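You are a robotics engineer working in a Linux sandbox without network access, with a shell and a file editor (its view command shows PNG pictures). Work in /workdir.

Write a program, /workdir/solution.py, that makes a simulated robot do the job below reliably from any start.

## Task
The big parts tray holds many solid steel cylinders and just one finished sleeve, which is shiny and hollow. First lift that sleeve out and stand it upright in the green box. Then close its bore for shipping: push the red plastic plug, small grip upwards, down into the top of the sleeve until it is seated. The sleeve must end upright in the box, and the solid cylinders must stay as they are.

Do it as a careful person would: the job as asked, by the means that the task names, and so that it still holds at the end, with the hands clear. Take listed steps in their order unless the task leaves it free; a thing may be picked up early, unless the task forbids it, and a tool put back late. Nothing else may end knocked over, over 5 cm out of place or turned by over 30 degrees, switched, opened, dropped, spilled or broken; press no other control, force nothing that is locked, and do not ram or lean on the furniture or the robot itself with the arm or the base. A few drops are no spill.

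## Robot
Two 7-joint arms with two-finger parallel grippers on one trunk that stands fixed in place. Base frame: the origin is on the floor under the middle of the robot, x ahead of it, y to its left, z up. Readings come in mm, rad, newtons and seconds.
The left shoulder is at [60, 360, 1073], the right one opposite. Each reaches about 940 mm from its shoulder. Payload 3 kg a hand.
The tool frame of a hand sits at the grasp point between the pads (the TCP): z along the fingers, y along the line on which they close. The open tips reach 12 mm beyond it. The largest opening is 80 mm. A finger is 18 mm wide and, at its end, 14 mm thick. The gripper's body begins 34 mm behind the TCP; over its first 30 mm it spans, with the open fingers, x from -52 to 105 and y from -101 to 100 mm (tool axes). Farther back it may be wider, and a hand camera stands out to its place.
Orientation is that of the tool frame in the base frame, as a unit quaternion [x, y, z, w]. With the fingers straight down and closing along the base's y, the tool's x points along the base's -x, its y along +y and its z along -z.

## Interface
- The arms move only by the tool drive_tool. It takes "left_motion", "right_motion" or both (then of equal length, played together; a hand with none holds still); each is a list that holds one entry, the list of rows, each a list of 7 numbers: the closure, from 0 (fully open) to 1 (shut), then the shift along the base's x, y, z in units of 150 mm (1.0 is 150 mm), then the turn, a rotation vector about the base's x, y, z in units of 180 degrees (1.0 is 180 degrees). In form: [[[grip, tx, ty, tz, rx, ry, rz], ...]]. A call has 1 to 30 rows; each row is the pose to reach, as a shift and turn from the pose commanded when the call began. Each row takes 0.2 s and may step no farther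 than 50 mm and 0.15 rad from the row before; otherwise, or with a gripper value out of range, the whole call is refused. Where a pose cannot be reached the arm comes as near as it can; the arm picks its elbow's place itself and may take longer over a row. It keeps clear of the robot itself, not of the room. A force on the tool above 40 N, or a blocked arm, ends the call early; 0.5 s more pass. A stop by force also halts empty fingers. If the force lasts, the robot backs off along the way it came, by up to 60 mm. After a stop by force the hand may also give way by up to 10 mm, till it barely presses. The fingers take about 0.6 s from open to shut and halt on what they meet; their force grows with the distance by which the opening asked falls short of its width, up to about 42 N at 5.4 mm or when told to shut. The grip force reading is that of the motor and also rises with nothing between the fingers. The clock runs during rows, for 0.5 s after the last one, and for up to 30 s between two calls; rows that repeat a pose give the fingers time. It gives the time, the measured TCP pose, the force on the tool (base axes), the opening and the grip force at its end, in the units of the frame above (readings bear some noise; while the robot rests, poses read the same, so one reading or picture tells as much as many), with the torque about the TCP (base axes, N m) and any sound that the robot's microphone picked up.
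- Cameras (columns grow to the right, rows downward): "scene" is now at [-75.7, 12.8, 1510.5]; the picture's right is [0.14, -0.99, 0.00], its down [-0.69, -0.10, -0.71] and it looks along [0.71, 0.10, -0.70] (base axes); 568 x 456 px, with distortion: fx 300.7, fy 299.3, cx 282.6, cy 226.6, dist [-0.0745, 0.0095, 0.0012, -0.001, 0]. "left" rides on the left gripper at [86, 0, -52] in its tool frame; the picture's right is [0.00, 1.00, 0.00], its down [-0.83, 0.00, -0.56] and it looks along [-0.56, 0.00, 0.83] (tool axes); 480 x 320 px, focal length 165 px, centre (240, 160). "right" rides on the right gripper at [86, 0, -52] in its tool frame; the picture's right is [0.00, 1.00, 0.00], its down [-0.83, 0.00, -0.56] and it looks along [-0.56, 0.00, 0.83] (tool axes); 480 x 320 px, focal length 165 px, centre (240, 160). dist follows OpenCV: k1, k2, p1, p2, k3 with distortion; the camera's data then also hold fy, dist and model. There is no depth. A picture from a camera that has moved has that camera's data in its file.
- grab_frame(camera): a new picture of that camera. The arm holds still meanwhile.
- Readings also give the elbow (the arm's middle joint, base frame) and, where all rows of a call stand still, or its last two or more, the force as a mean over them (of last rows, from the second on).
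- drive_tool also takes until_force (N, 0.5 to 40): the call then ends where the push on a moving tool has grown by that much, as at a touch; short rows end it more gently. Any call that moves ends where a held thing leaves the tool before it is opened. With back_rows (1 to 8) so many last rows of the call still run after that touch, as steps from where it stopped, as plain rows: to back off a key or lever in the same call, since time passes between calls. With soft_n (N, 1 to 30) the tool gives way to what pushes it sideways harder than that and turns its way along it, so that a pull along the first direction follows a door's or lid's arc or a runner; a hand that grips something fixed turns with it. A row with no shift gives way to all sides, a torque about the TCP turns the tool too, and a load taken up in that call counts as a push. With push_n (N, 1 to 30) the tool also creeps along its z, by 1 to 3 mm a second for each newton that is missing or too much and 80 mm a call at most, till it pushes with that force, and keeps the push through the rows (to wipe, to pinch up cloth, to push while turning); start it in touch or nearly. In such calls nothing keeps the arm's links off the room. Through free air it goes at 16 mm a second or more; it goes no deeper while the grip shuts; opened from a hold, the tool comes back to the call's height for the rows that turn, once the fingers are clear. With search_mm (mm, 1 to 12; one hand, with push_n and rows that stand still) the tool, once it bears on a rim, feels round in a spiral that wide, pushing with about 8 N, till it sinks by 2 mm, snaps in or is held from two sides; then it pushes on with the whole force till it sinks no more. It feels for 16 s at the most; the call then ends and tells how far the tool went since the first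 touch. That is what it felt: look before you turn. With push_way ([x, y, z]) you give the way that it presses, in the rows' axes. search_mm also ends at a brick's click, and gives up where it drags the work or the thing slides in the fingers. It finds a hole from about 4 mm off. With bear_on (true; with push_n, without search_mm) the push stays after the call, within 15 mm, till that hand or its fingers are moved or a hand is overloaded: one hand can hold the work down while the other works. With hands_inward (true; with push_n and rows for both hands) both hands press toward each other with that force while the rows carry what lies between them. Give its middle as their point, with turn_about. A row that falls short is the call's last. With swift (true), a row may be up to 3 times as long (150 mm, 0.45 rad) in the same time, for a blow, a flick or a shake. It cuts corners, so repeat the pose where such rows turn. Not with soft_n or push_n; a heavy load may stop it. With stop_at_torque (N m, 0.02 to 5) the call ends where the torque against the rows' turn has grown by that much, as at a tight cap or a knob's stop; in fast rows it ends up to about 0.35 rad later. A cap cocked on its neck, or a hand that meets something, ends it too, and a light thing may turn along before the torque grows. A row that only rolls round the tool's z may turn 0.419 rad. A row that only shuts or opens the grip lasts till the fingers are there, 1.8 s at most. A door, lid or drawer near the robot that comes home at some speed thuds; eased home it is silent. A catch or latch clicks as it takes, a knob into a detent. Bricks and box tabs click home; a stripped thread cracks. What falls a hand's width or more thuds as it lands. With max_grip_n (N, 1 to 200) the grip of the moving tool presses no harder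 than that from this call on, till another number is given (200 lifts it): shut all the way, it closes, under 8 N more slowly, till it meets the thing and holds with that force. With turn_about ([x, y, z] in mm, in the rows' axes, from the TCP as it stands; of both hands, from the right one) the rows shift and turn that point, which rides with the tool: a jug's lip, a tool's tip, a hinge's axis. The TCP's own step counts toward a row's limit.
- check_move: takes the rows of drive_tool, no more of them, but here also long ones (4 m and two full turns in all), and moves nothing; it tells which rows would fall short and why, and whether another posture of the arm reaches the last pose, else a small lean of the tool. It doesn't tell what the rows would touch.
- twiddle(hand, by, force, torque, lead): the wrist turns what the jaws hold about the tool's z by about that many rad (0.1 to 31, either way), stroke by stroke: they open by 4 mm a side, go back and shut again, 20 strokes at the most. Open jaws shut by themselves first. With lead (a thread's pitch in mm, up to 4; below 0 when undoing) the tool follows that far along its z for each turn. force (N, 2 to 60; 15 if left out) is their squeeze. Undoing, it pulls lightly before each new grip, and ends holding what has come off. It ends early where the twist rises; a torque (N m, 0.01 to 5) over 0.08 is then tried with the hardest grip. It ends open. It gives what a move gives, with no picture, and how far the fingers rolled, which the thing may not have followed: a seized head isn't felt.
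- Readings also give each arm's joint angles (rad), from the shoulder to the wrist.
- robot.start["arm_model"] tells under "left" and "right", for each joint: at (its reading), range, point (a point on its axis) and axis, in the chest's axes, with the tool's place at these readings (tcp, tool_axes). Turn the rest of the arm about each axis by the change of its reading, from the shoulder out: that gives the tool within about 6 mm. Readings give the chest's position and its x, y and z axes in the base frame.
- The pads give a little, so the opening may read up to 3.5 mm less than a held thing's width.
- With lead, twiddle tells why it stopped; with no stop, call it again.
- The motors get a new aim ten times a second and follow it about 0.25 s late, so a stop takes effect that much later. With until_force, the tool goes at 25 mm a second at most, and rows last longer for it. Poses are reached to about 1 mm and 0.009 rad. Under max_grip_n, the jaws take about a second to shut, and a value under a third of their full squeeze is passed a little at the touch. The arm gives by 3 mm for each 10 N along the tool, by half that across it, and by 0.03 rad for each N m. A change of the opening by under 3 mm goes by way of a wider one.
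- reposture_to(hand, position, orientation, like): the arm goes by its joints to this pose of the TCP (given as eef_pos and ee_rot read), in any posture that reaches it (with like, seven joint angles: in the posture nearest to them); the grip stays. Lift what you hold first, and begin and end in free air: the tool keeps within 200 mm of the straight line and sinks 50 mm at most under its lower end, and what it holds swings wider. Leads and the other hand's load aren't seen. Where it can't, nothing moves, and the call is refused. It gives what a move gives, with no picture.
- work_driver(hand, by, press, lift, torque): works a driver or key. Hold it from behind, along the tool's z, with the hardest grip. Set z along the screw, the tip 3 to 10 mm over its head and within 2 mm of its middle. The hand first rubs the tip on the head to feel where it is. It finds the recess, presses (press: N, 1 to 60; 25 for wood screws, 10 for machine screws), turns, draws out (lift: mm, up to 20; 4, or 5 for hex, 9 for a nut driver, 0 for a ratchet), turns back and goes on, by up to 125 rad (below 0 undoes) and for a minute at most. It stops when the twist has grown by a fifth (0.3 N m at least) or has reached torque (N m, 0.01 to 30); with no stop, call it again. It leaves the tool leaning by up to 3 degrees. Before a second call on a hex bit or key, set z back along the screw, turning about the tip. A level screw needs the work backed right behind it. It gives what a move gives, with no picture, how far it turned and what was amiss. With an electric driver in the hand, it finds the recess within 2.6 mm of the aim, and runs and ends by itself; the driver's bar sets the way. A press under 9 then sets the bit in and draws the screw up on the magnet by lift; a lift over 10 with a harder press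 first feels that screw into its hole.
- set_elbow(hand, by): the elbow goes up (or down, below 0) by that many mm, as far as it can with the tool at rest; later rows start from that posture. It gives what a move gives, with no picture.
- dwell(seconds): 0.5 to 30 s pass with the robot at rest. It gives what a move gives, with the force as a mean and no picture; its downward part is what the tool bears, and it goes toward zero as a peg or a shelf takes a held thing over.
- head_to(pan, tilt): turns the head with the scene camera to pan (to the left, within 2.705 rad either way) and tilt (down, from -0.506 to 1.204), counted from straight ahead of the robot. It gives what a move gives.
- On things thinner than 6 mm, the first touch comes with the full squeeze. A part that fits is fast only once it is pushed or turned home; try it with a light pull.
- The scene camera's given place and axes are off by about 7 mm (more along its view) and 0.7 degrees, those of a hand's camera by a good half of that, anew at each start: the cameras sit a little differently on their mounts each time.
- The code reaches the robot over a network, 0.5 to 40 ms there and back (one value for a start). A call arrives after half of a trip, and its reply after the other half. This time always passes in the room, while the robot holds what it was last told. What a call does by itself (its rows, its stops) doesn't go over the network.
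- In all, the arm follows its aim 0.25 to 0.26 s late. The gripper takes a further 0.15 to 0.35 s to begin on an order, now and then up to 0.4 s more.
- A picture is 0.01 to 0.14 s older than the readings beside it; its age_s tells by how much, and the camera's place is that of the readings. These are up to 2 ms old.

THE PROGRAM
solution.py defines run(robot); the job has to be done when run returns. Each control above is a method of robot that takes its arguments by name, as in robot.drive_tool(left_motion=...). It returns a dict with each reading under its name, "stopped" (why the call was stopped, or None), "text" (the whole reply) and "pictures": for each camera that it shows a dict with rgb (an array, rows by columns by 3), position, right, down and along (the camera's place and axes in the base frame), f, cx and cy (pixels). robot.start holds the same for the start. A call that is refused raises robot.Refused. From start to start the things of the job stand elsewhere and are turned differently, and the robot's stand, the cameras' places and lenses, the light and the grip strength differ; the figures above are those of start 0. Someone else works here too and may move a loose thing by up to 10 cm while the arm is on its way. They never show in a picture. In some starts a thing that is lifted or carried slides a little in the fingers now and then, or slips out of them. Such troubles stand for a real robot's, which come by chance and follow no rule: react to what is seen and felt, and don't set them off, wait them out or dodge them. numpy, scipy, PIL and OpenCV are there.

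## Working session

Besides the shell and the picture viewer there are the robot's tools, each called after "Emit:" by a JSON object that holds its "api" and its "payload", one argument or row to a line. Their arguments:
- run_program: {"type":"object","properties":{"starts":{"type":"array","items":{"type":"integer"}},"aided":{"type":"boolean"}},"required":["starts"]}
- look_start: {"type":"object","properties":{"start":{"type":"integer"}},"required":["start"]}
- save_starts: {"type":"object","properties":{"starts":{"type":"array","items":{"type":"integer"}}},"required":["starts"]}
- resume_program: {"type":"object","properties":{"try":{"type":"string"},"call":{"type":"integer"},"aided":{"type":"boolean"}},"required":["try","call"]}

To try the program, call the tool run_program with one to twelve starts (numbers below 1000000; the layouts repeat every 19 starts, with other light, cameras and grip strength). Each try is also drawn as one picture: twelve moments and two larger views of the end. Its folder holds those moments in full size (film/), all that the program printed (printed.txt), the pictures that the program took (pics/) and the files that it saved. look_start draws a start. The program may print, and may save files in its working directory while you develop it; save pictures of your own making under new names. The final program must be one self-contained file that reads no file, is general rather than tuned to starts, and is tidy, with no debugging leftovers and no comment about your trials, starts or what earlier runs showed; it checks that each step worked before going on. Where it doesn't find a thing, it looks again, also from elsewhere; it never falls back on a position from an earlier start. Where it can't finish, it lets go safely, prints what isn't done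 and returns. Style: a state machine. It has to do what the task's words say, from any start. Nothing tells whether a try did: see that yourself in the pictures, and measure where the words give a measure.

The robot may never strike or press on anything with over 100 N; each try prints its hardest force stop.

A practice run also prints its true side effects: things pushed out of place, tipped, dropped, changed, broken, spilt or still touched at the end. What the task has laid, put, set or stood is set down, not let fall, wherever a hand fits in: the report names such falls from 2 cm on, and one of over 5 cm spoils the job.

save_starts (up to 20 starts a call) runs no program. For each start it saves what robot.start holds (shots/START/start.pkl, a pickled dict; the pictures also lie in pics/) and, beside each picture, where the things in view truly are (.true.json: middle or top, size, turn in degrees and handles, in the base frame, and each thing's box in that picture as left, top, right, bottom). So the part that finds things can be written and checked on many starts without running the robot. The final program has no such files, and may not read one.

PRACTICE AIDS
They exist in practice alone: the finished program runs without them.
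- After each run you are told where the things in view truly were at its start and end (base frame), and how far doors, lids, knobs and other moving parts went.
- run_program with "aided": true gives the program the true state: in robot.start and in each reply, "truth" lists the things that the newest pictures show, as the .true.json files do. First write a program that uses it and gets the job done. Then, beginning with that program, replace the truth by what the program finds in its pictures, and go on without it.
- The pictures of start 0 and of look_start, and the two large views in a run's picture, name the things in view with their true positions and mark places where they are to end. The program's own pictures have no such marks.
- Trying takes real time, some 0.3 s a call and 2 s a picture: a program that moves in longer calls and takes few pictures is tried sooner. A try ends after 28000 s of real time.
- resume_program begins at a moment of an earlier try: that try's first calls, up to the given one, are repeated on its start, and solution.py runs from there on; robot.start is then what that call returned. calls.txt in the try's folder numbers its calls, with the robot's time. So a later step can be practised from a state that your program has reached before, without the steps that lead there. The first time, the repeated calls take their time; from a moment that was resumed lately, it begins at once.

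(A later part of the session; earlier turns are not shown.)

View /workdir/pics/r.png

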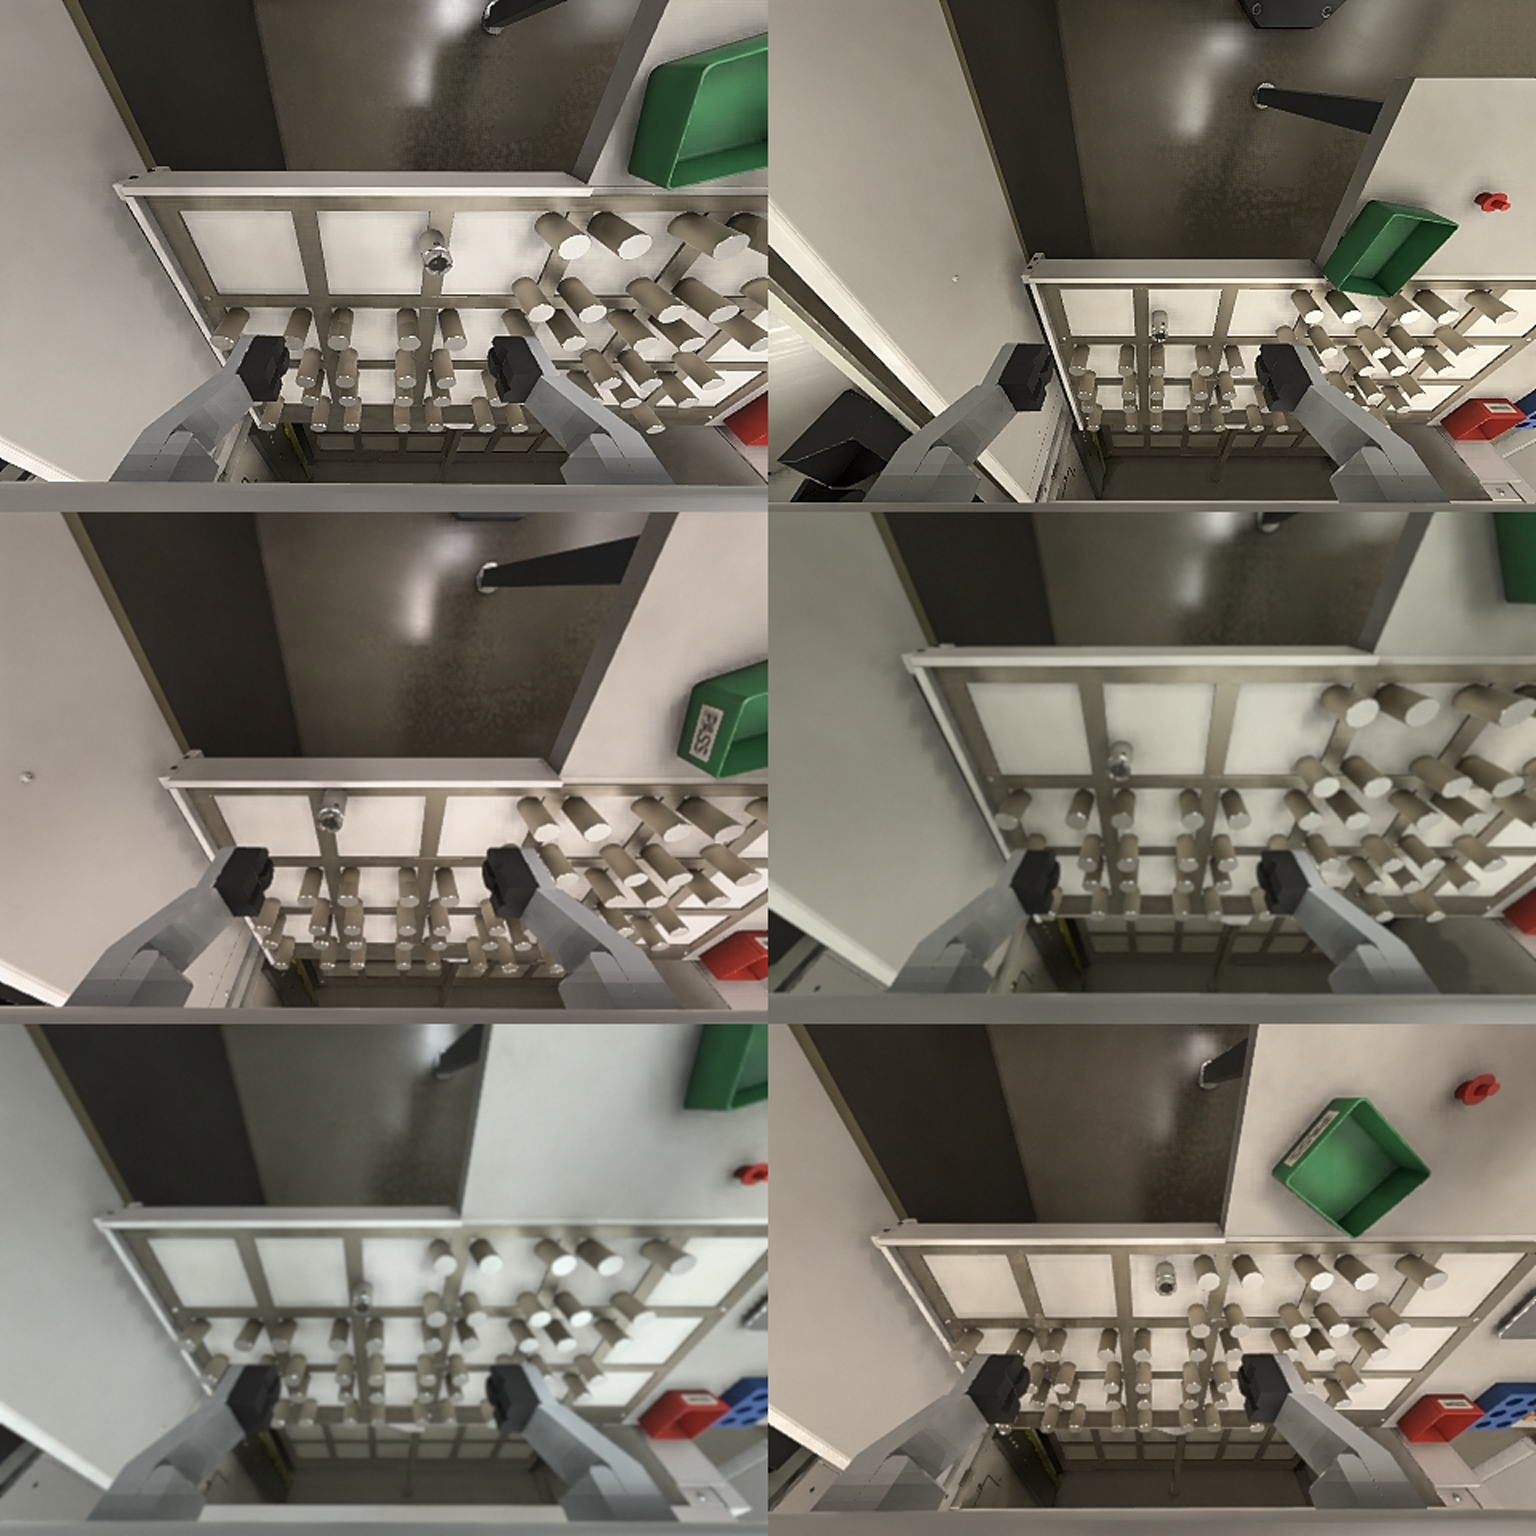

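```bash
cd /workdir; mkdir -p dev; cat > solution.py <<'E'
import numpy as np, pickle
from scipy.spatial.transform import Rotation as Rot
DOWN=Rot.from_quat([0,1,0,0])
def ori(yaw=0,lean=0):
    return Rot.from_euler('z',yaw,degrees=True)*Rot.from_euler('y',-lean,degrees=True)*DOWN
def run(robot):
    S={'r':robot.start}
    T={t['name']:t for t in robot.start['truth']}
    def rows(h,p,R,g):
        r=S['r'];p0=np.array(r[h+'_eef_pos']);R0=Rot.from_quat(r[h+'_ee_rot'])
        d=np.array(p)-p0;w=(R*R0.inv()).as_rotvec()
        n=int(max(2,np.ceil(np.linalg.norm(d)/35),np.ceil(np.linalg.norm(w)/.13)))
        return [[g,*(d*k/n/150),*(w*k/n/np.pi)] for k in range(1,n+1)]
    def go(h,p,R,g=0):
        r=robot.drive_tool(**{h+'_motion':[rows(h,p,R,g)]});S['r']=r
        print('GO',h,np.round(p),r['text'],list(r['pictures']))
        return r
    def pic(h):
        r=robot.grab_frame(camera=h); print('PIC',r.keys(),r['text']); return r
    s=np.array(T['turned sleeve']['centre']);s[2]+=29
    pl=np.array(T['bore plug']['centre']);pl[2]+=18
    b=np.array(T['parts box']['centre'])
    for p in ([873,-198,790],[850,-198,790],[613,250,790]):
        r=robot.check_move(right_motion=[rows('right',p,ori(),0)]);print(p,{k:v for k,v in r.items() if k!='pictures'})
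    go('right',s+[0,0,120],ori());pic('right')
    go('right',s+[60,0,70],ori());pic('right')
    go('right',s+[0,0,60],ori());pic('right')
    go('right',s+[0,0,25],ori());pic('right')
    go('left',pl+[0,0,120],ori());pic('left')
    go('left',pl+[0,0,50],ori());pic('left')
    go('left',pl+[0,0,20],ori());pic('left')
    go('left',pl+[-10,0,50],ori(0,20));pic('left')
    go('left',pl+[0,0,0],ori());pic('left')
    go('left',pl+[0,0,0],ori(),1);go('left',pl+[0,0,0],ori(),1);pic('left')
    go('left',pl+[0,0,100],ori(),1);pic('left');pic('scene')
    go('left',pl+[0,0,0],ori(),1);go('left',pl+[0,0,0],ori(),0.3);
    go('left',pl+[0,0,100],ori(),0.3)
    go('left',b+[0,0,180],ori());pic('left')
    go('right',s+[0,0,-15],ori(),0.2);pic('right')
    go('right',s+[0,0,-15],ori(),1);go('right',s+[0,0,-15],ori(),1);pic('right')
    go('right',s+[0,0,60],ori(),1);pic('right')
    go('right',s+[0,0,-15],ori(),1);go('right',s+[0,0,-15],ori(),0.2)
    go('right',s+[0,0,80],ori(),0.2)
E
```

```text
(no output)
```

Emit:
{"api": "run_program", "payload": {
  "starts": [0],
  "aided": true
}}

```text
start 0: the program ran to its end; ended at 34 s after 42 calls; force stops 0; side effects: none; picture: runs/002_start0/film.png
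truly, at the start (base frame, mm): turned sleeve middle [690.0, -233.0, 769.0], turned -88.0 degrees; pass box top [529.0, 46.0, 739.0], turned 106.0 degrees; bore plug middle [351.0, 190.0, 753.0], turned 3.0 degrees; sleeve bore top [690.0, -233.0, 780.0], turned -172.0 degrees; steel blank middle [667.0, 169.0, 765.0], turned 123.0 degrees; steel blank middle [666.0, 99.0, 765.0], turned 153.0 degrees; steel blank middle [667.0, 277.0, 765.0], turned -68.0 degrees; steel blank middle [774.0, 169.0, 765.0], turned -58.0 degrees; steel blank middle [775.0, 99.0, 765.0], turned -33.0 degrees; steel blank middle [666.0, -10.0, 765.0], turned -166.0 degrees; steel blank middle [774.0, 278.0, 765.0], turned -100.0 degrees; parts box middle [529.0, 46.0, 762.0], turned 106.0 degrees; steel blank middle [667.0, -79.0, 765.0], turned 84.0 degrees; steel blank middle [840.0, 170.0, 765.0], turned 119.0 degrees; steel blank middle [841.0, 99.0, 765.0], turned -144.0 degrees; steel blank middle [775.0, -10.0, 765.0], turned 91.0 degrees
truly, at the end (base frame, mm): turned sleeve middle [691.0, -233.0, 769.0], turned -88.0 degrees; pass box top [529.0, 46.0, 739.0], turned 106.0 degrees; bore plug middle [368.0, 134.0, 753.0], turned 2.0 degrees; sleeve bore top [691.0, -233.0, 780.0], turned -171.0 degrees; parts box middle [529.0, 46.0, 762.0], turned 106.0 degrees; steel blank middle [841.0, -259.0, 765.0], turned 130.0 degrees; steel blank middle [667.0, -79.0, 765.0], turned 84.0 degrees; steel blank middle [842.0, -188.0, 765.0], turned 5.0 degrees; steel blank middle [775.0, -81.0, 765.0], turned 173.0 degrees; steel blank middle [666.0, 99.0, 765.0], turned 153.0 degrees; steel blank middle [666.0, -10.0, 765.0], turned -166.0 degrees; steel blank middle [841.0,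 -367.0, 765.0], turned -89.0 degrees; steel blank middle [841.0, -80.0, 765.0], turned -32.0 degrees; steel blank middle [667.0, 169.0, 765.0], turned 123.0 degrees; steel blank middle [775.0, -10.0, 765.0], turned 91.0 degrees; steel blank middle [842.0, -437.0, 765.0], turned -33.0 degrees
, 'taken', 'truth', 'pictures']) taken
GO right [ 690. -233.  783.] clock: 31.4
left_eef_pos: [528.3, 45.7, 940.0]
left_ee_rot: [0.001, 1.0, 0.0, 0.003]
left_wrist_force: [0.4, -0.4, 0.1]
left_torque: [0.03, 0.0, 0.0]
left_opening: 80.2
left_grip_force: 0.1
left_joint angles: [1.702, 0.515, -1.166, 2.121, 0.614, 0.897, 0.175]
left_elbow: [113.1, 165.4, 1334.4]
right_eef_pos: [691.8, -232.5, 783.2]
right_ee_rot: [0.0, 1.0, 0.0, 0.0]
right_wrist_force: [-0.7, -0.3, 0.6]
right_torque: [0.02, 0.01, 0.01]
right_opening: 34.2
right_grip_force: 42.4
right_joint angles: [0.161, 0.714, 0.04, 1.819, -0.044, 0.609, 0.227]
right_elbow: [323.3, -313.2, 1257.8]
right joints allow a turn about the tool's z of: [2.269, -4.363]
chest position: [0.0, -0.0, 1072.9]
chest axes: [[1.0, 0.0, 0.0], [0.0, 1.0, 0.0], [0.0, 0.0, 1.0]]
head pan, tilt: [0.145, 0.775] []
GO right [ 690. -233.  783.] clock: 32.7
left_eef_pos: [528.3, 45.7, 940.0]
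left_ee_rot: [0.001, 1.0, 0.0, 0.003]
left_wrist_force: [0.0, -0.8, 0.6]
left_torque: [-0.02, 0.0, 0.02]
left_opening: 80.2
left_grip_force: 0.0
left_joint angles: [1.7, 0.515, -1.166, 2.121, 0.614, 0.897, 0.175]
left_elbow: [113.1, 165.4, 1334.4]
right_eef_pos: [689.0, -233.8, 783.6]
right_ee_rot: [0.0, 1.0, 0.001, 0.001]
right_wrist_force: [-0.8, 1.1, -0.4]
right_torque: [0.03, 0.0, 0.03]
right_opening: 64.5
right_grip_force: 0.1
right_joint angles: [0.159, 0.705, 0.04, 1.834, -0.044, 0.602, 0.225]
right_elbow: [323.4, -314.5, 1260.3]
right joints allow a turn about the tool's z of: [2.443, -4.363]
chest position: [0.0, -0.0, 1072.9]
chest axes: [[1.0, 0.0, 0.0], [0.0, 1.0, 0.0], [0.0, 0.0, 1.0]]
head pan, tilt: [0.145, 0.775] []
GO right [ 690. -233.  878.] clock: 33.8
left_eef_pos: [528.4, 45.7, 939.9]
left_ee_rot: [0.001, 1.0, 0.0, 0.003]
left_wrist_force: [-0.5, 0.0, -0.8]
left_torque: [-0.02, 0.0, -0.02]
left_opening: 80.2
left_grip_force: 0.0
left_joint angles: [1.7, 0.515, -1.166, 2.121, 0.613, 0.897, 0.175]
left_elbow: [113.1, 165.4, 1334.4]
right_eef_pos: [690.9, -234.4, 879.1]
right_ee_rot: [0.0, 1.0, 0.001, 0.001]
right_wrist_force: [-0.5, 0.5, -0.2]
right_torque: [0.01, 0.0, 0.0]
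right_opening: 64.5
right_grip_force: 0.0
right_joint angles: [0.152, 0.524, 0.047, 1.854, -0.033, 0.764, 0.218]
right_elbow: [288.0, -323.2, 1305.3]
right joints allow a turn about the tool's z of: [2.269, -4.363]
chest position: [0.1, -0.0, 1072.9]
chest axes: [[1.0, 0.0, -0.0001], [0.0, 1.0, 0.0], [0.0001, 0.0, 1.0]]
head pan, tilt: [0.145, 0.775] []
```

```bash
cd /workdir/runs/002_start0; ls . pics film; cat calls.txt | cut -c1-200; grep -v -E "chest|head pan|elbow|torque|joint angles" printed.txt | cut -c1-900 | head -150
```

```text
.:
calls.txt
film
film.png
pics
printed.txt
solution.py

film:
00_0s.png
01_6s.png
02_6s.png
03_14s.png
04_14s.png
05_19s.png
06_19s.png
07_25s.png
08_25s.png
09_30s.png
10_30s.png
11_34s.png

pics:
000_left.json
000_left.png
000_right.json
000_right.png
000_scene.json
000_scene.png
005_right.json
005_right.png
007_right.json
007_right.png
009_right.json
009_right.png
012_right.json
012_right.png
014_left.json
014_left.png
016_left.json
016_left.png
018_left.json
018_left.png
021_left.json
021_left.png
023_left.json
023_left.png
026_left.json
026_left.png
028_left.json
028_left.png
029_scene.json
029_scene.png
035_left.json
035_left.png
037_right.json
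037_right.png
040_right.json
040_right.png
043_right.json
043_right.png
1 0.0 s check_move
2 0.1 s check_move
3 0.1 s check_move
4 2.4 s drive_tool
5 2.4 s grab_frame
6 3.7 s drive_tool
7 3.7 s grab_frame
8 4.6 s drive_tool
9 4.6 s grab_frame
10 6.3 s drive_tool
11 6.3 s grab_frame
12 8.9 s drive_tool
13 8.9 s grab_frame
14 10.0 s drive_tool
15 10.0 s grab_frame
16 11.0 s drive_tool
17 11.0 s grab_frame
18 14.1 s drive_tool
19 14.1 s grab_frame
20 15.2 s drive_tool
21 15.2 s grab_frame
22 16.7 s drive_tool
23 17.6 s drive_tool
24 17.6 s grab_frame
25 19.0 s drive_tool
26 19.0 s grab_frame
27 19.0 s grab_frame
28 20.5 s drive_tool
29 21.9 s drive_tool
30 23.3 s drive_tool
31 25.2 s drive_tool
32 25.2 s grab_frame
33 26.6 s drive_tool
34 26.7 s grab_frame
35 28.1 s drive_tool
36 29.1 s drive_tool
37 29.1 s grab_frame
38 30.2 s drive_tool
39 30.2 s grab_frame
40 31.4 s drive_tool
41 32.7 s drive_tool
42 33.8 s drive_tool
[873, -198, 790] {'stopped': None, 'text': 'right hand would fall short: row 11 (row 11: the arm is stretched; short by 30.0 mm and 0.0 rad; no clear posture reaches the last pose from here; it does with the tool turned by [0.0, -0.524, 0.0] rad about the base axes)', 'right hand would fall short': 'row 11 (row 11: the arm is stretched; short by 30.0 mm and 0.0 rad; no clear posture reaches the last pose from here; it does with the tool turned by [0.0, -0.524, 0.0] rad about the base axes)', 'truth': [{'name': 'turned sleeve', 'centre': [690.0, -233.0, 769.0], 'size': [34.0, 34.0, 58.0], 'yaw': -88.0, 'tilt': 0, 'foot_top_z': [740.0, 798.0]}, {'name': 'pass box', 'top': [529.0, 46.0, 739.0], 'size': [144.0, 104.0], 'yaw': 106.0}, {'name': 'bore plug', 'centre': [351.0, 190.0, 753.0], 'size': [30.0, 30.0, 36.0], 'yaw': 3.0, 'tilt': 0, 'foot_top_z': [735.0, 771.0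]}, {'name': 'sleeve bore',
[850, -198, 790] {'stopped': None, 'text': 'right hand would fall short: row 10 (row 10: the arm is stretched; short by 4.0 mm and 0.0 rad; no clear posture reaches the last pose from here; it does with the tool turned by [0.367, -0.367, 0.0] rad about the base axes)', 'right hand would fall short': 'row 10 (row 10: the arm is stretched; short by 4.0 mm and 0.0 rad; no clear posture reaches the last pose from here; it does with the tool turned by [0.367, -0.367, 0.0] rad about the base axes)', 'truth': [{'name': 'turned sleeve', 'centre': [690.0, -233.0, 769.0], 'size': [34.0, 34.0, 58.0], 'yaw': -88.0, 'tilt': 0, 'foot_top_z': [740.0, 798.0]}, {'name': 'pass box', 'top': [529.0, 46.0, 739.0], 'size': [144.0, 104.0], 'yaw': 106.0}, {'name': 'bore plug', 'centre': [351.0, 190.0, 753.0], 'size': [30.0, 30.0, 36.0], 'yaw': 3.0, 'tilt': 0, 'foot_top_z': [735.0, 771.0]}, {'name': 'sleeve bore
[613, 250, 790] {'stopped': None, 'text': 'right hand would fall short: row 10, 11, 12, 13, 14, 15, 16, 17 (row 10: the arm would meet the other arm; short by 10.0 mm and 0.0 rad; no clear posture reaches the last pose from here; it does with the tool turned by [0.367, -0.367, 0.0] rad about the base axes)', 'right hand would fall short': 'row 10, 11, 12, 13, 14, 15, 16, 17 (row 10: the arm would meet the other arm; short by 10.0 mm and 0.0 rad; no clear posture reaches the last pose from here; it does with the tool turned by [0.367, -0.367, 0.0] rad about the base axes)', 'truth': [{'name': 'turned sleeve', 'centre': [690.0, -233.0, 769.0], 'size': [34.0, 34.0, 58.0], 'yaw': -88.0, 'tilt': 0, 'foot_top_z': [740.0, 798.0]}, {'name': 'pass box', 'top': [529.0, 46.0, 739.0], 'size': [144.0, 104.0], 'yaw': 106.0}, {'name': 'bore plug', 'centre': [351.0, 190.0, 753.0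], 'size': [30.0, 30.0, 3
GO right [ 690. -233.  918.] clock: 2.4
left_eef_pos: [639.1, 160.5, 1028.1]
left_ee_rot: [0.0, 1.0, 0.0, 0.0]
left_wrist_force: [0.7, 0.5, 0.2]
left_opening: 80.1
left_grip_force: 0.0
right_eef_pos: [691.4, -233.5, 920.7]
right_ee_rot: [0.0, 1.0, 0.0, 0.001]
right_wrist_force: [-0.1, -0.3, 1.8]
right_opening: 80.1
right_grip_force: 0.0
right joints allow a turn about the tool's z of: [2.443, -4.363]
PIC dict_keys(['stopped', 'text', 'taken', 'truth', 'pictures']) taken
GO right [ 750. -233.  868.] clock: 3.7
left_eef_pos: [639.4, 160.7, 1028.0]
left_ee_rot: [0.0, 1.0, 0.0, 0.0]
left_wrist_force: [0.2, 0.4, 0.7]
left_opening: 80.1
left_grip_force: 0.1
right_eef_pos: [748.6, -233.2, 866.6]
right_ee_rot: [0.0, 1.0, 0.0, -0.001]
right_wrist_force: [1.2, -0.9, -0.3]
right_opening: 80.1
right_grip_force: 0.0
right joints allow a turn about the tool's z of: [2.269, -4.189]
PIC dict_keys(['stopped', 'text', 'taken', 'truth', 'pictures']) taken
GO right [ 690. -233.  858.] clock: 4.6
left_eef_pos: [639.3, 160.5, 1028.0]
left_ee_rot: [0.0, 1.0, 0.0, 0.0]
left_wrist_force: [-0.7, 0.1, -0.1]
left_opening: 80.1
left_grip_force: 0.0
right_eef_pos: [689.5, -230.2, 857.9]
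right_ee_rot: [0.0, 1.0, 0.0, 0.002]
right_wrist_force: [-0.3, 0.1, -0.3]
right_opening: 80.1
right_grip_force: 0.1
right joints allow a turn about the tool's z of: [2.443, -4.363]
PIC dict_keys(['stopped', 'text', 'taken', 'truth', 'pictures']) taken
GO right [ 690. -233.  823.] clock: 6.3
left_eef_pos: [639.2, 160.5, 1028.1]
left_ee_rot: [0.0, 1.0, 0.0, 0.0]
left_wrist_force: [0.4, 0.3, 0.1]
left_opening: 80.1
left_grip_force: 0.2
right_eef_pos: [690.3, -233.9, 822.0]
right_ee_rot: [0.0, 1.0, 0.0, -0.002]
right_wrist_force: [0.4, 0.1, 0.4]
right_opening: 80.1
right_grip_force: 0.1
right joints allow a turn about the tool's z of: [2.443, -4.363]
PIC dict_keys(['stopped', 'text', 'taken', 'truth', 'pictures']) taken
GO left [351. 190. 891.] clock: 8.9
left_eef_pos: [350.4, 192.3, 891.5]
left_ee_rot: [0.0, 1.0, 0.0, 0.002]
left_wrist_force: [-0.1, -0.6, -0.6]
left_opening: 80.1
left_grip_force: 0.1
right_eef_pos: [690.5, -234.0, 822.0]
right_ee_rot: [0.0, 1.0, 0.0, -0.002]
right_wrist_force: [0.4, 0.3, 1.5]
right_opening: 80.1
right_grip_force: 0.1
left joints allow a turn about the tool's z of: [4.887, -2.269]
PIC dict_keys(['stopped', 'text', 'taken', 'truth', 'pictures']) taken
GO left [351. 190. 821.] clock: 10.0
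left_eef_pos: [351.7, 189.5, 822.1]
left_ee_rot: [0.0, 1.0, 0.0, 0.0]
left_wrist_force: [-0.9, 0.0, -0.7]
left_opening: 80.1
left_grip_force: 0.0
right_eef_pos: [690.1, -234.0, 822.2]
right_ee_rot: [0.0, 1.0, 0.0, -0.001]
right_wrist_force: [1.1, -0.1, -0.1]
right_opening: 80.1
right_grip_force: 0.1
left joints allow a turn about the tool's z of: [4.189, -1.571]
PIC dict_keys(['stopped', 'text', 'taken', 'truth', 'pictures']) taken
GO left [351. 190. 791.] clock: 11.0
left_eef_pos: [349.8, 190.1, 790.2]
left_ee_rot: [0.0, 1.0, 0.0, 0.0]
left_wrist_force: [-0.5, 0.2, 0.8]
left_opening: 80.1
left_grip_force: 0.1
right_eef_pos: [690.2, -233.8, 822.2]
right_ee_rot: [0.0, 1.0, 0.0, -0.001]
right_wrist_force: [0.0, 0.2, 0.5]
right_opening: 80.1
right_grip_force: 0.0
left joints allow a turn about the tool's z of: [5.061, -2.443]
PIC dict_keys(['stopped', 'text', 'taken', 'truth', 'pictures']) taken
GO left [341. 190. 821.] clock: 14.1
left_eef_pos: [342.7, 190.3, 820.2]
left_ee_rot: [-0.003, 0.985, 0.002, 0.174]
left_wrist_force: [1.0, 0.5, -0.6]
left_opening: 80.1
left_grip_force: 0.0
right_eef_pos: [690.5, -233.7, 821.8]
right_ee_rot: [0.0, 1.0, 0.0, -0.002]
right_wrist_force: [0.3, -0.3, -0.4]
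right_opening: 80.1
right_grip_force: 0.0
left joints allow a turn about the tool's z of: [3.316, -4.014]
PIC dict_keys(['stopped', 'text', 'taken', 'truth', 'pictures']) taken
GO left [351. 190. 771.] clock: 15.2
left_eef_pos: [350.9, 190.1, 769.9]
left_ee_rot: [0.003, 1.0, -0.003, -0.004]
left_wrist_force: [0.5, 0.3, 0.4]
left_opening: 80.1
left_grip_force: 0.0
right_eef_pos: [690.2, -233.7, 822.0]
right_ee_rot: [0.0, 1.0, 0.0, -0.001]
right_wrist_force: [0.1, 0.6, 0.2]
right_opening: 80.1
right_grip_force: 0.0
left joints allow a turn about the tool's z of: [5.061, -2.443]
PIC dict_keys(['stopped', 'text', 'taken', 'truth', 'pictures']) taken
GO left [351. 190. 771.] clock: 16.7
left_eef_pos: [351.3, 188.2, 771.1]
left_ee_rot: [-0.001, 1.0, 0.0, 0.003]
left_wrist_force: [-0.4, 1.0, -0.7]
left_opening: 0.0
left_grip_force: 27.3
right_eef_pos: [690.3, -233.8, 821.9]
right_ee_rot: [0.0, 1.0, 0.0, -0.001]
right_wrist_force: [0.0, 0.5, 0.6]
right_opening: 80.1
right_grip_force: 0.1
left joints allow a turn about the tool's z of: [5.061, -2.443]
GO left [351. 190. 771.] clock: 17.6
left_eef_pos: [350.6, 189.7, 771.7]
left_ee_rot: [-0.002, 1.0, -0.001, -0.002]
left_wrist_force: [-0.8, -0.5, -0.5]
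left_opening: 0.0
left_grip_force: 27.8
right_eef_pos: [690.2, -233.9, 822.0]
right_ee_rot: [0.0, 1.0, 0.0, -0.001]
right_wrist_force: [0.5, -1.2, -0.1]
right_opening: 80.1
right_grip_force: 0.0
left joints allow a turn about the tool's z of: [5.061, -2.443]
PIC dict_keys(['stopped', 'text', 'taken', 'truth', 'pictures']) taken
GO left [351. 190. 871.] clock: 19.0
left_eef_pos: [348.9, 189.1, 871.7]
left_ee_rot: [0.003, 1.0, 0.002, 0.001]
left_wrist_force: [-0.4, 1.1, -0.1]
left_opening: 0.0
```

View /workdir/runs/002_start0/film.png

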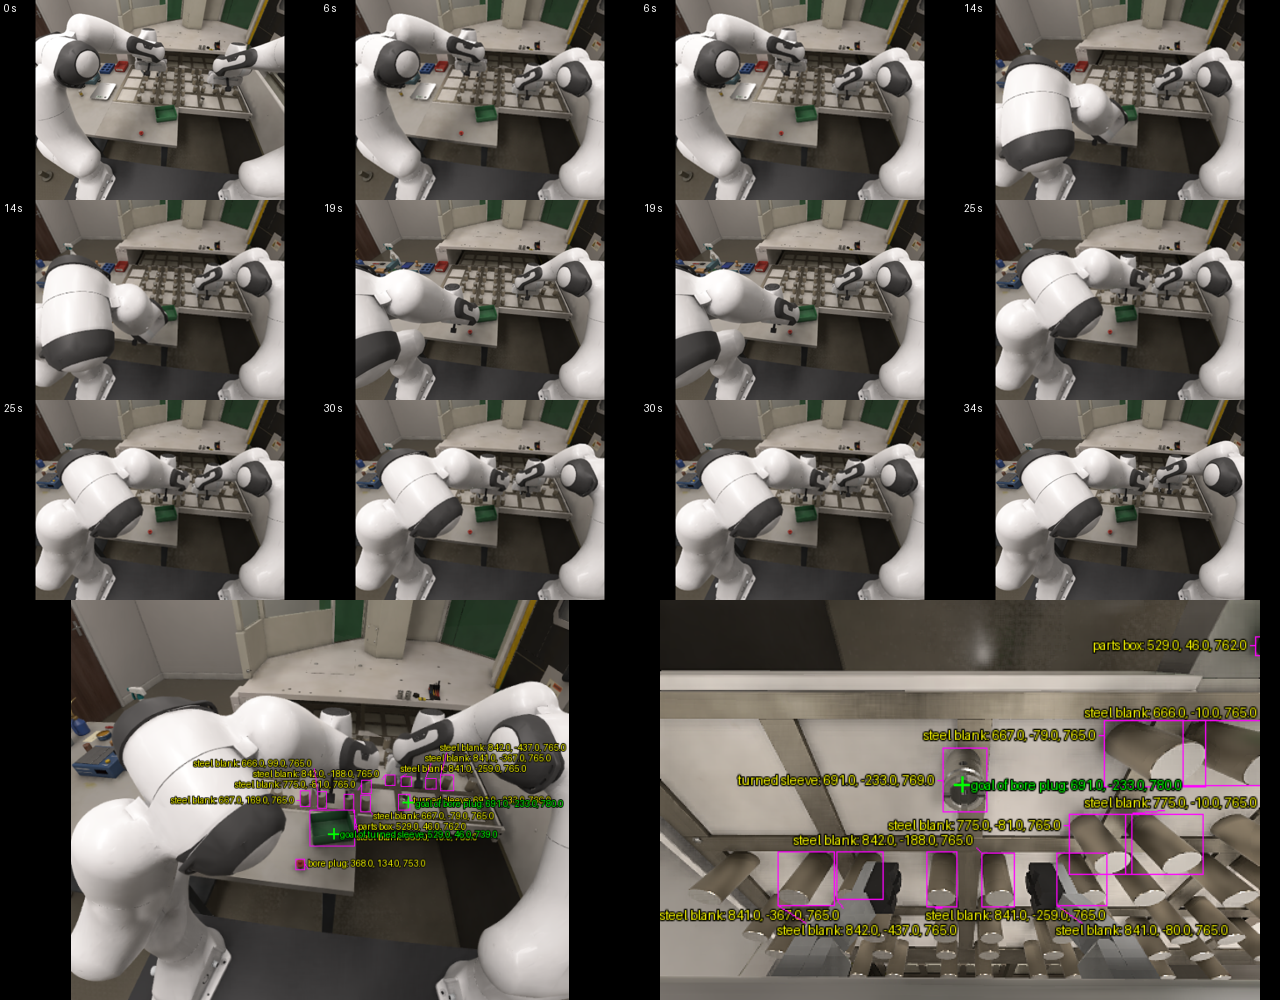

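```bash
cd /workdir; cat > dev/mont.py <<'E'
import sys,cv2,numpy as np
def mont(files,out,cols=2,sc=1.6,crop=None):
    ims=[]
    for f in files:
        im=cv2.imread(f)
        if crop: im=im[crop[1]:crop[3],crop[0]:crop[2]]
        im=cv2.resize(im,None,fx=sc,fy=sc,interpolation=cv2.INTER_CUBIC)
        cv2.putText(im,'/'.join(f.split('/')[-3::2]),(4,14),0,.45,(0,255,255),1)
        ims.append(im)
    h=max(i.shape[0] for i in ims);w=max(i.shape[1] for i in ims)
    ims=[cv2.copyMakeBorder(i,0,h-i.shape[0],0,w-i.shape[1],0) for i in ims]
    while len(ims)%cols: ims.append(ims[0]*0)
    cv2.imwrite(out,np.vstack([np.hstack(ims[i:i+cols]) for i in range(0,len(ims),cols)]))
if __name__=='__main__':
    mont(sys.argv[4:],sys.argv[1],int(sys.argv[2]),float(sys.argv[3]))
E
p=runs/002_start0/pics; python3 dev/mont.py pics/a.png 2 1.6 $p/{005,007,009,012,037,043}_right.png;  python3 dev/mont.py pics/b.png 2 1.6 $p/{014,016,018,021,026,035}_left.png
```

```text
(no output)
```

View /workdir/pics/a.png

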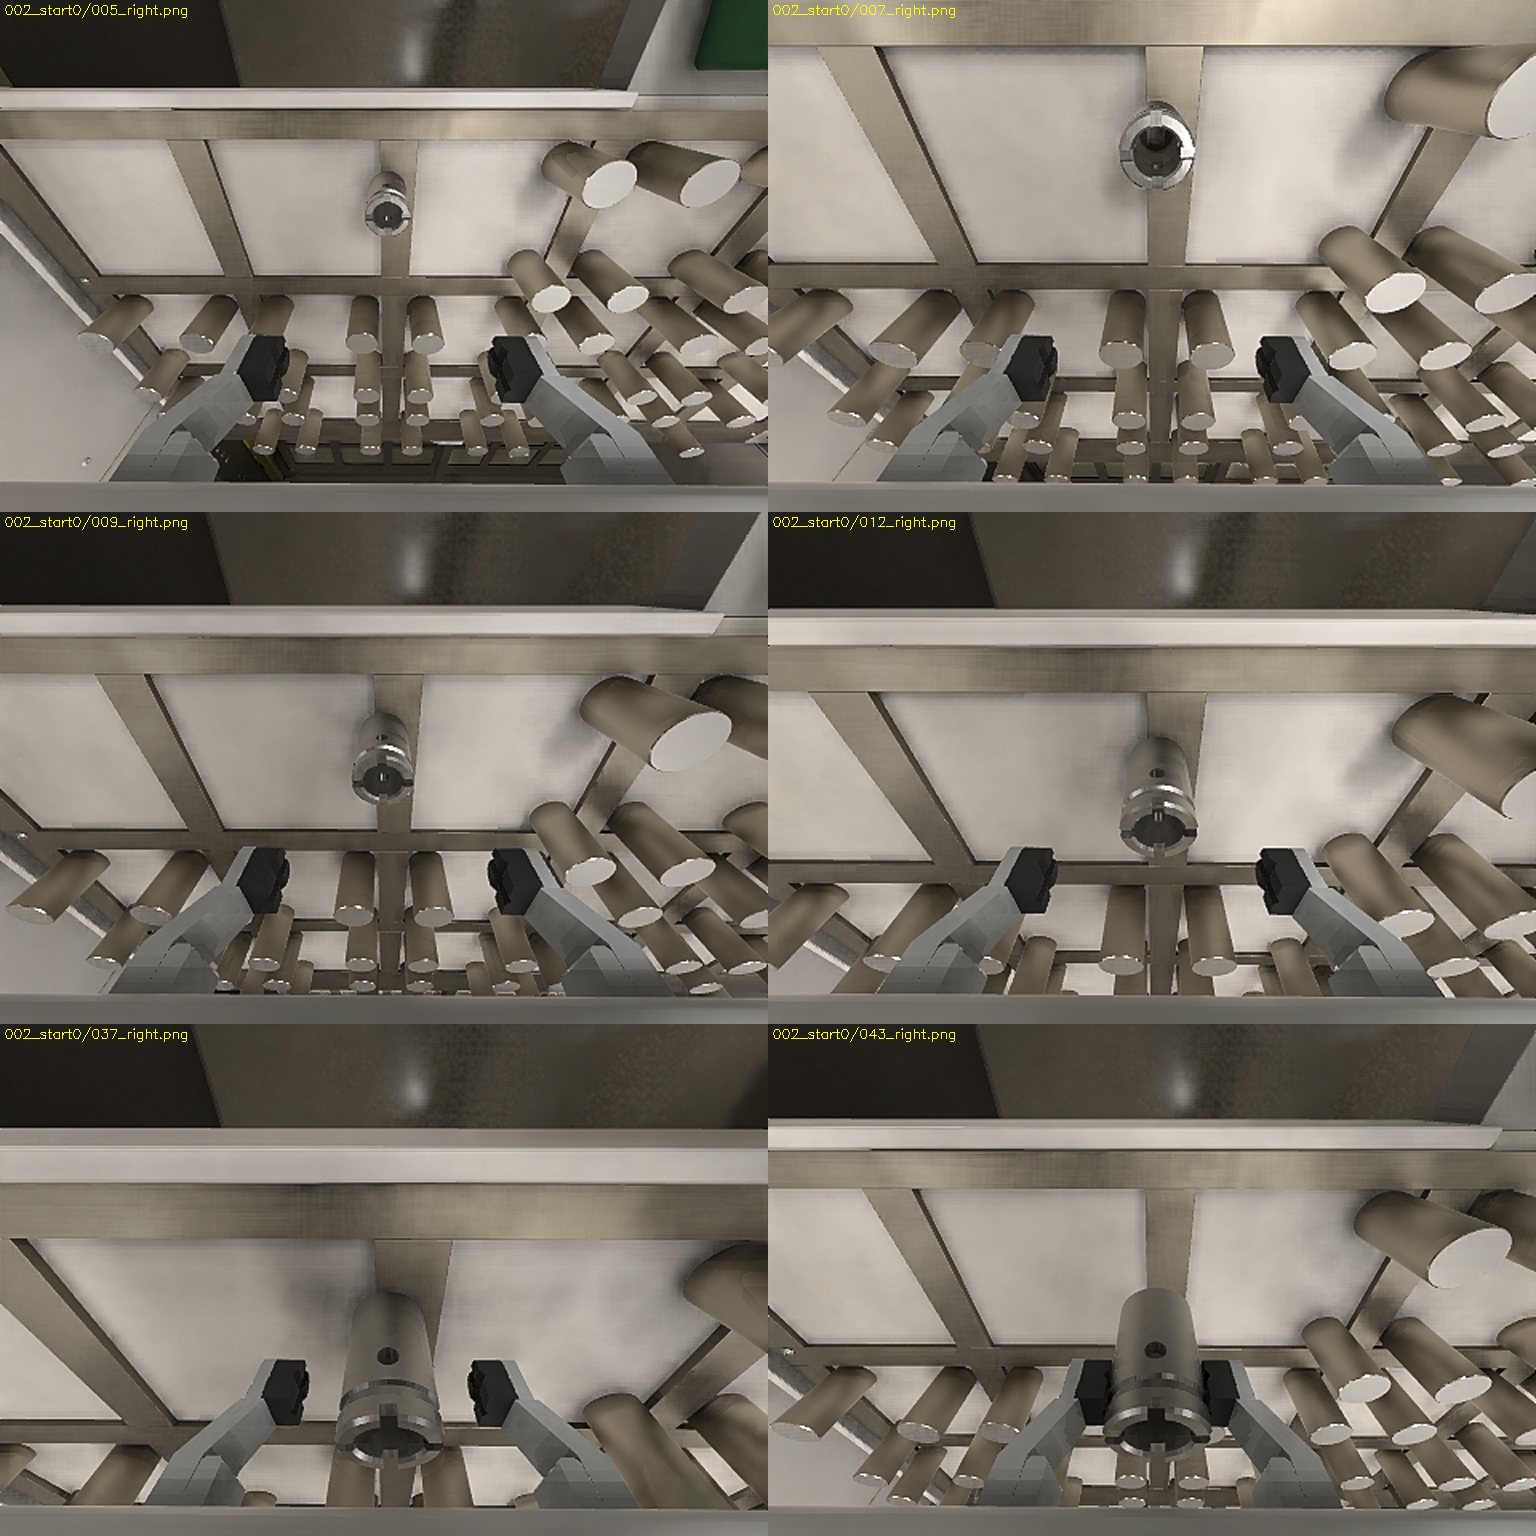

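View /workdir/pics/b.png

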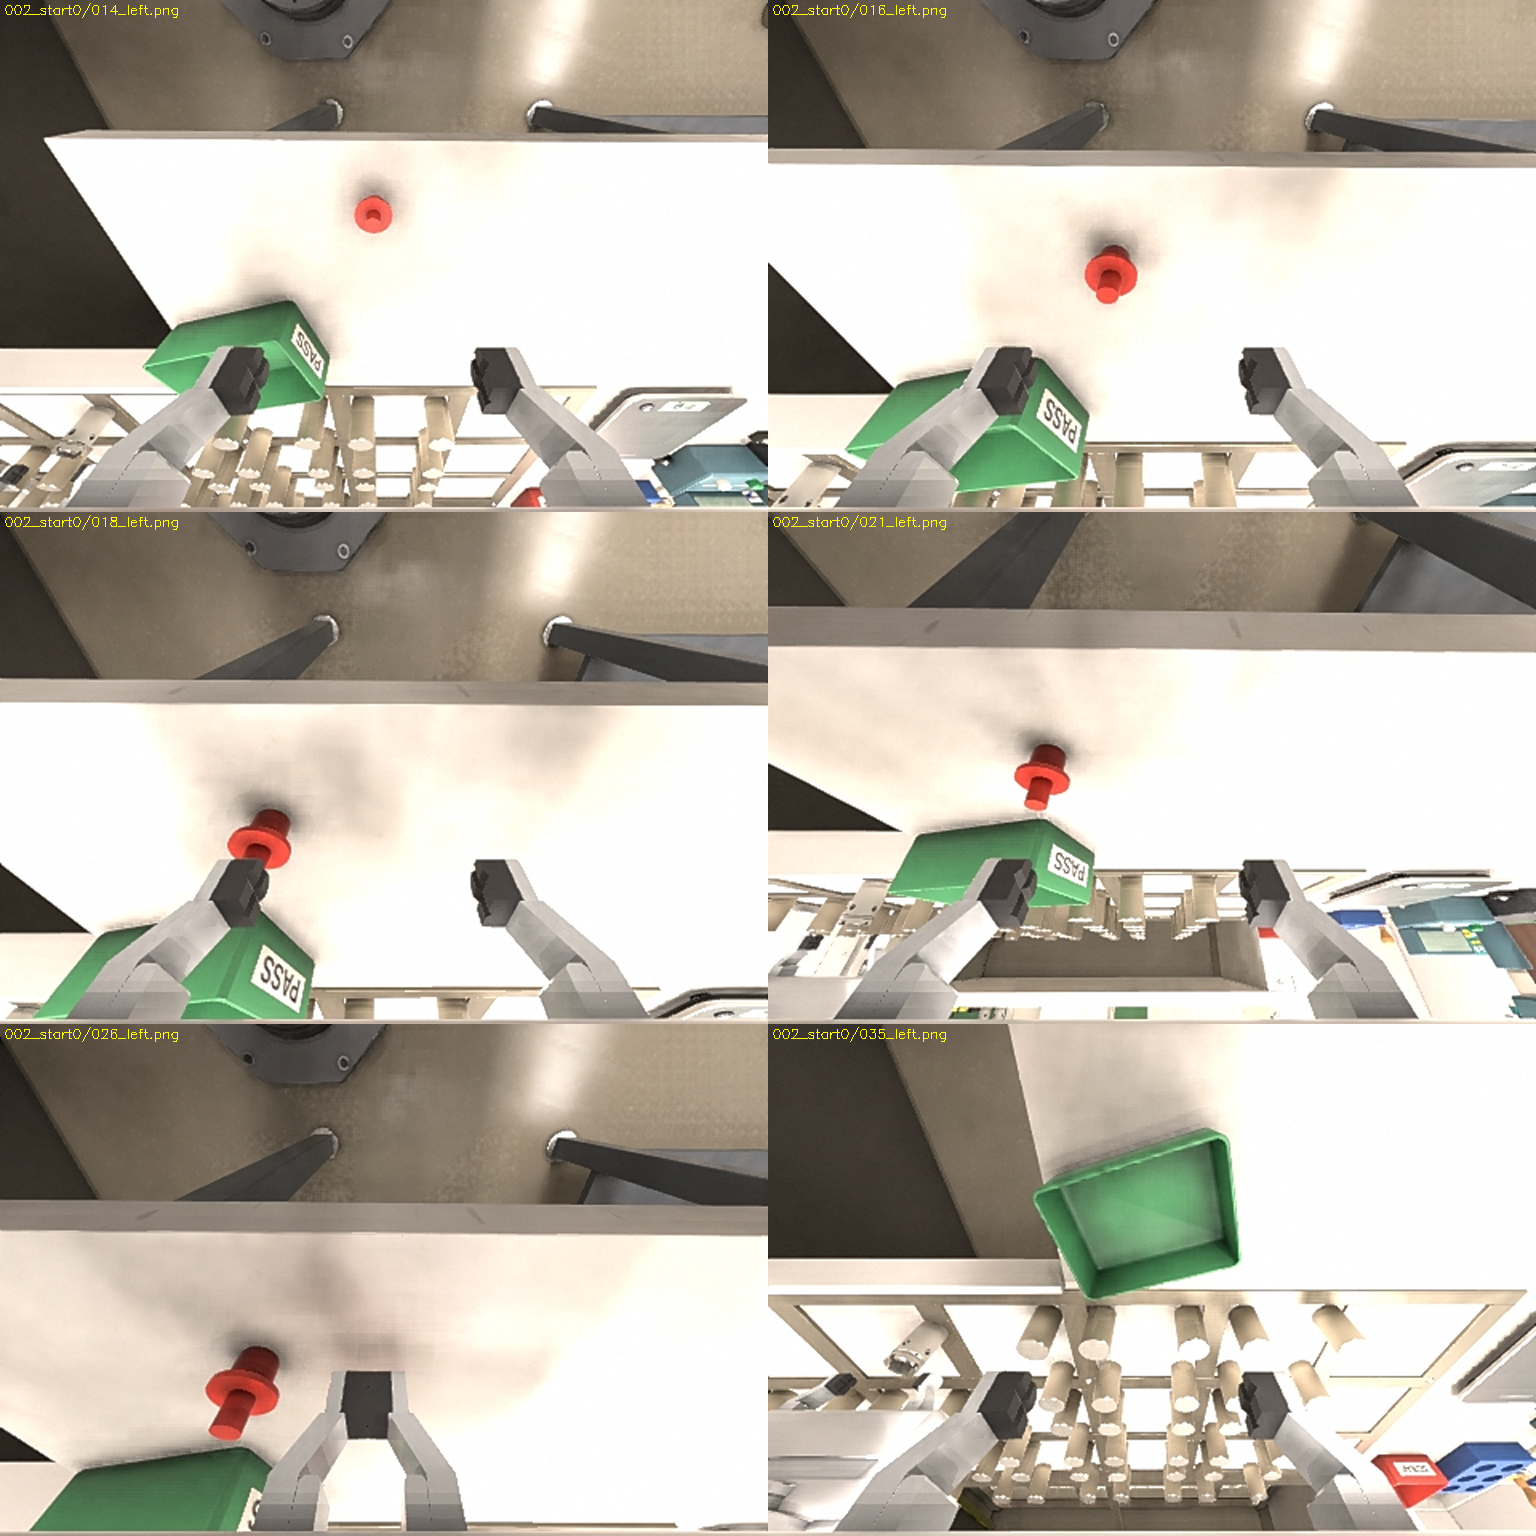

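```bash
cd /workdir; cat > dev/aided.py <<'E'
import numpy as np, pickle
from scipy.spatial.transform import Rotation as Rot
DOWN=Rot.from_quat([0,1,0,0])
SH={'left':np.array([60,360,1073.]),'right':np.array([60,-360,1073.])}
def ori(yaw=0,lean=0):
    return Rot.from_euler('z',yaw,degrees=True)*Rot.from_euler('y',-lean,degrees=True)*DOWN
def V(*a): return np.array(a,float)
class B:
    def __init__(s,robot):
        s.robot=robot;s.r=robot.start;s.log=[]
        s.cmd={h:s.pose(h) for h in SH};s.g={h:0. for h in SH}
        s.truth={}
        s.upd(robot.start)
        s.log.append(dict(tag='start',r=robot.start,pictures=robot.start['pictures'],truth=robot.start['truth']))
    def upd(s,r):
        for t in r.get('truth',[]): s.truth[t['name']]=t
    def pose(s,h): return np.array(s.r[h+'_eef_pos']),Rot.from_quat(s.r[h+'_ee_rot'])
    def go(s,h,p=None,R=None,op=None,step=35,settle=1,tag='',**kw):
        p0,R0=s.cmd[h]
        p=p0 if p is None else np.array(p,float);R=R0 if R is None else R
        if op is not None: s.g[h]=1-op/80
        d=p-p0;w=(R*R0.inv()).as_rotvec()
        n=int(max(1,np.ceil(np.linalg.norm(d)/step),np.ceil(np.linalg.norm(w)/.12)))
        rows=[[s.g[h],*(d*k/n/150),*(w*k/n/np.pi)] for k in range(1,n+1)]
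        rows+=[rows[-1]]*settle
        r=s.robot.drive_tool(**{h+'_motion':[rows]},**kw);s.r=r;s.upd(r)
        m=s.pose(h)
        s.cmd[h]=m if (r['stopped'] or kw.get('push_n')) else (p,R)
        extra={k:v for k,v in r.items() if not k.startswith(('left_','right_','chest','head','text','truth','pictures','clock','stopped','left joints','right joints'))}
        print(f"{r['clock']:5.1f} {tag:10s}",h,np.round(p,1),'err',np.round(m[0]-p,1),round(np.degrees((m[1]*R.inv()).magnitude()),2),'F',r[h+'_wrist_force'],'op',r[h+'_opening'],r[h+'_grip_force'],r['stopped'],extra)
        return r
    def pic(s,h,tag):
        r=s.robot.grab_frame(camera=h);s.upd(r)
        s.log.append(dict(tag=tag,cam=h,r={k:v for k,v in s.r.items() if k not in('pictures','truth')},pictures=r['pictures'],truth=r['truth']))
        print('   pic',tag,[(t['name'][-6:],t['centre'],t['tilt']) for t in r['truth'] if t['name'] in('turned sleeve','bore plug','parts box')])
    def T(s,n): return np.array(s.truth[n]['centre'])
def need_lean(h,p):
    r=np.hypot(*(p-SH[h])[:2])
    for a in range(0,35,3):
        t=np.radians(a)
        if np.hypot(r-88*np.cos(t)-207*np.sin(t),p[2]+207*np.cos(t)-88*np.sin(t)-1073)<700: return a
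    return 35
def az(h,p): return np.degrees(np.arctan2(*(p-SH[h])[1::-1]))
def run(robot):
    b=B(robot)
    try: job(b)
    finally: pickle.dump(b.log,open('log.pkl','wb'))
def job(b):
    b.go('left',[480,480,1030],ori(),tag='park')
    b.pic('scene','scene')
    b.go('right',[640,-280,980],ori(),tag='survey');b.pic('right','survey')
    for it in range(4):
        s=b.T('turned sleeve')+[0,0,29];bx=b.T('parts box')
        lean=max(need_lean('right',s),need_lean('right',bx+[0,0,25]))
        yaw=az('right',s) if lean else 0
        R=ori(yaw,lean); u=V(np.cos(np.radians(yaw)),np.sin(np.radians(yaw)),0)
        b.go('right',s+[0,0,80]+u*(40 if not lean else 0),R,tag='look');b.pic('right','s_look')
        if np.linalg.norm(b.T('turned sleeve')+[0,0,29]-s)>3: continue
        b.go('right',s+[0,0,25],R,op=56,tag='pre',settle=3);b.pic('right','s_pre')
        if np.linalg.norm(b.T('turned sleeve')+[0,0,29]-s)>3: continue
        b.go('right',s+[0,0,-14],R,step=12,tag='down');b.pic('right','s_down')
        b.go('right',op=0,settle=4,tag='close');b.pic('right','s_held0')
        b.go('right',[s[0],s[1],865],step=15,tag='lift',settle=3);b.pic('right','s_held')
        if b.r['right_opening']>28: break
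        b.go('right',op=80)
    else: return
    for it in range(3):
        bx=b.T('parts box')
        R=ori(az('right',bx) if lean else 0,lean)
        b.go('right',[bx[0],bx[1],865],R,step=25,tag='carry',settle=3);b.pic('right','b_over')
        if b.r['right_opening']<28: return
        if np.linalg.norm(b.T('parts box')-bx)<3: break
    b.go('right',[bx[0],bx[1],795],step=15,tag='lower');b.pic('right','b_low')
    b.go('right',[bx[0],bx[1],775],step=3,until_force=5,tag='touch');b.pic('right','b_touch')
    b.go('right',op=54,settle=4,tag='open')
    b.go('right',[bx[0],bx[1],860],step=20,tag='up');b.pic('right','b_after')
    b.go('right',[500,-300,980],ori(),op=80,tag='park')
    for it in range(4):
        p=b.T('bore plug')+[0,0,18]
        if b.truth['bore plug']['tilt']>10: return
        b.go('left',p+[20,0,110],ori(),op=80,tag='look');b.pic('left','p_look')
        if np.linalg.norm(b.T('bore plug')+[0,0,18]-p)>3: continue
        b.go('left',p+[0,0,35],op=40,tag='pre',settle=3);b.pic('left','p_pre')
        if np.linalg.norm(b.T('bore plug')+[0,0,18]-p)>3: continue
        b.go('left',p+[0,0,-1],step=12,tag='down');b.pic('left','p_down')
        b.go('left',op=0,settle=4,tag='close');b.pic('left','p_held0')
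        b.go('left',[p[0],p[1],870],step=15,tag='lift',settle=3);b.pic('left','p_held')
        if b.r['left_opening']>5: break
    else: return
    for it in range(3):
        s=b.T('turned sleeve')+[0,0,29]
        b.go('left',[s[0]+30,s[1],880],step=25,tag='carry',settle=3);b.pic('left','i_look')
        if b.r['left_opening']<5: return
        if np.linalg.norm(b.T('turned sleeve')+[0,0,29]-s)>3: continue
        b.go('left',[s[0],s[1],s[2]+45],step=15,tag='pre',settle=3);b.pic('left','i_pre')
        if np.linalg.norm(b.T('turned sleeve')+[0,0,29]-s)<3: break
    e=b.T('turned sleeve')-b.T('bore plug');e[2]=0
    b.go('left',b.cmd['left'][0]+e,tag='align',settle=2);b.pic('left','i_aligned')
    b.go('left',b.cmd['left'][0]+[0,0,-35],step=2,until_force=4,tag='touch');b.pic('left','i_touch')
    for f in (8,14,20,28):
        b.go('left',push_n=f,settle=6,tag='push%d'%f);b.pic('left','i_push')
    b.go('left',op=40,settle=4,tag='open');b.pic('left','i_open')
    b.go('left',b.cmd['left'][0]+[0,0,45],step=15,tag='up');b.pic('left','i_after')
    b.go('left',b.cmd['left'][0]+[-30,0,100],op=80,tag='up')
E
cp dev/aided.py solution.py
```

```text
(no output)
```

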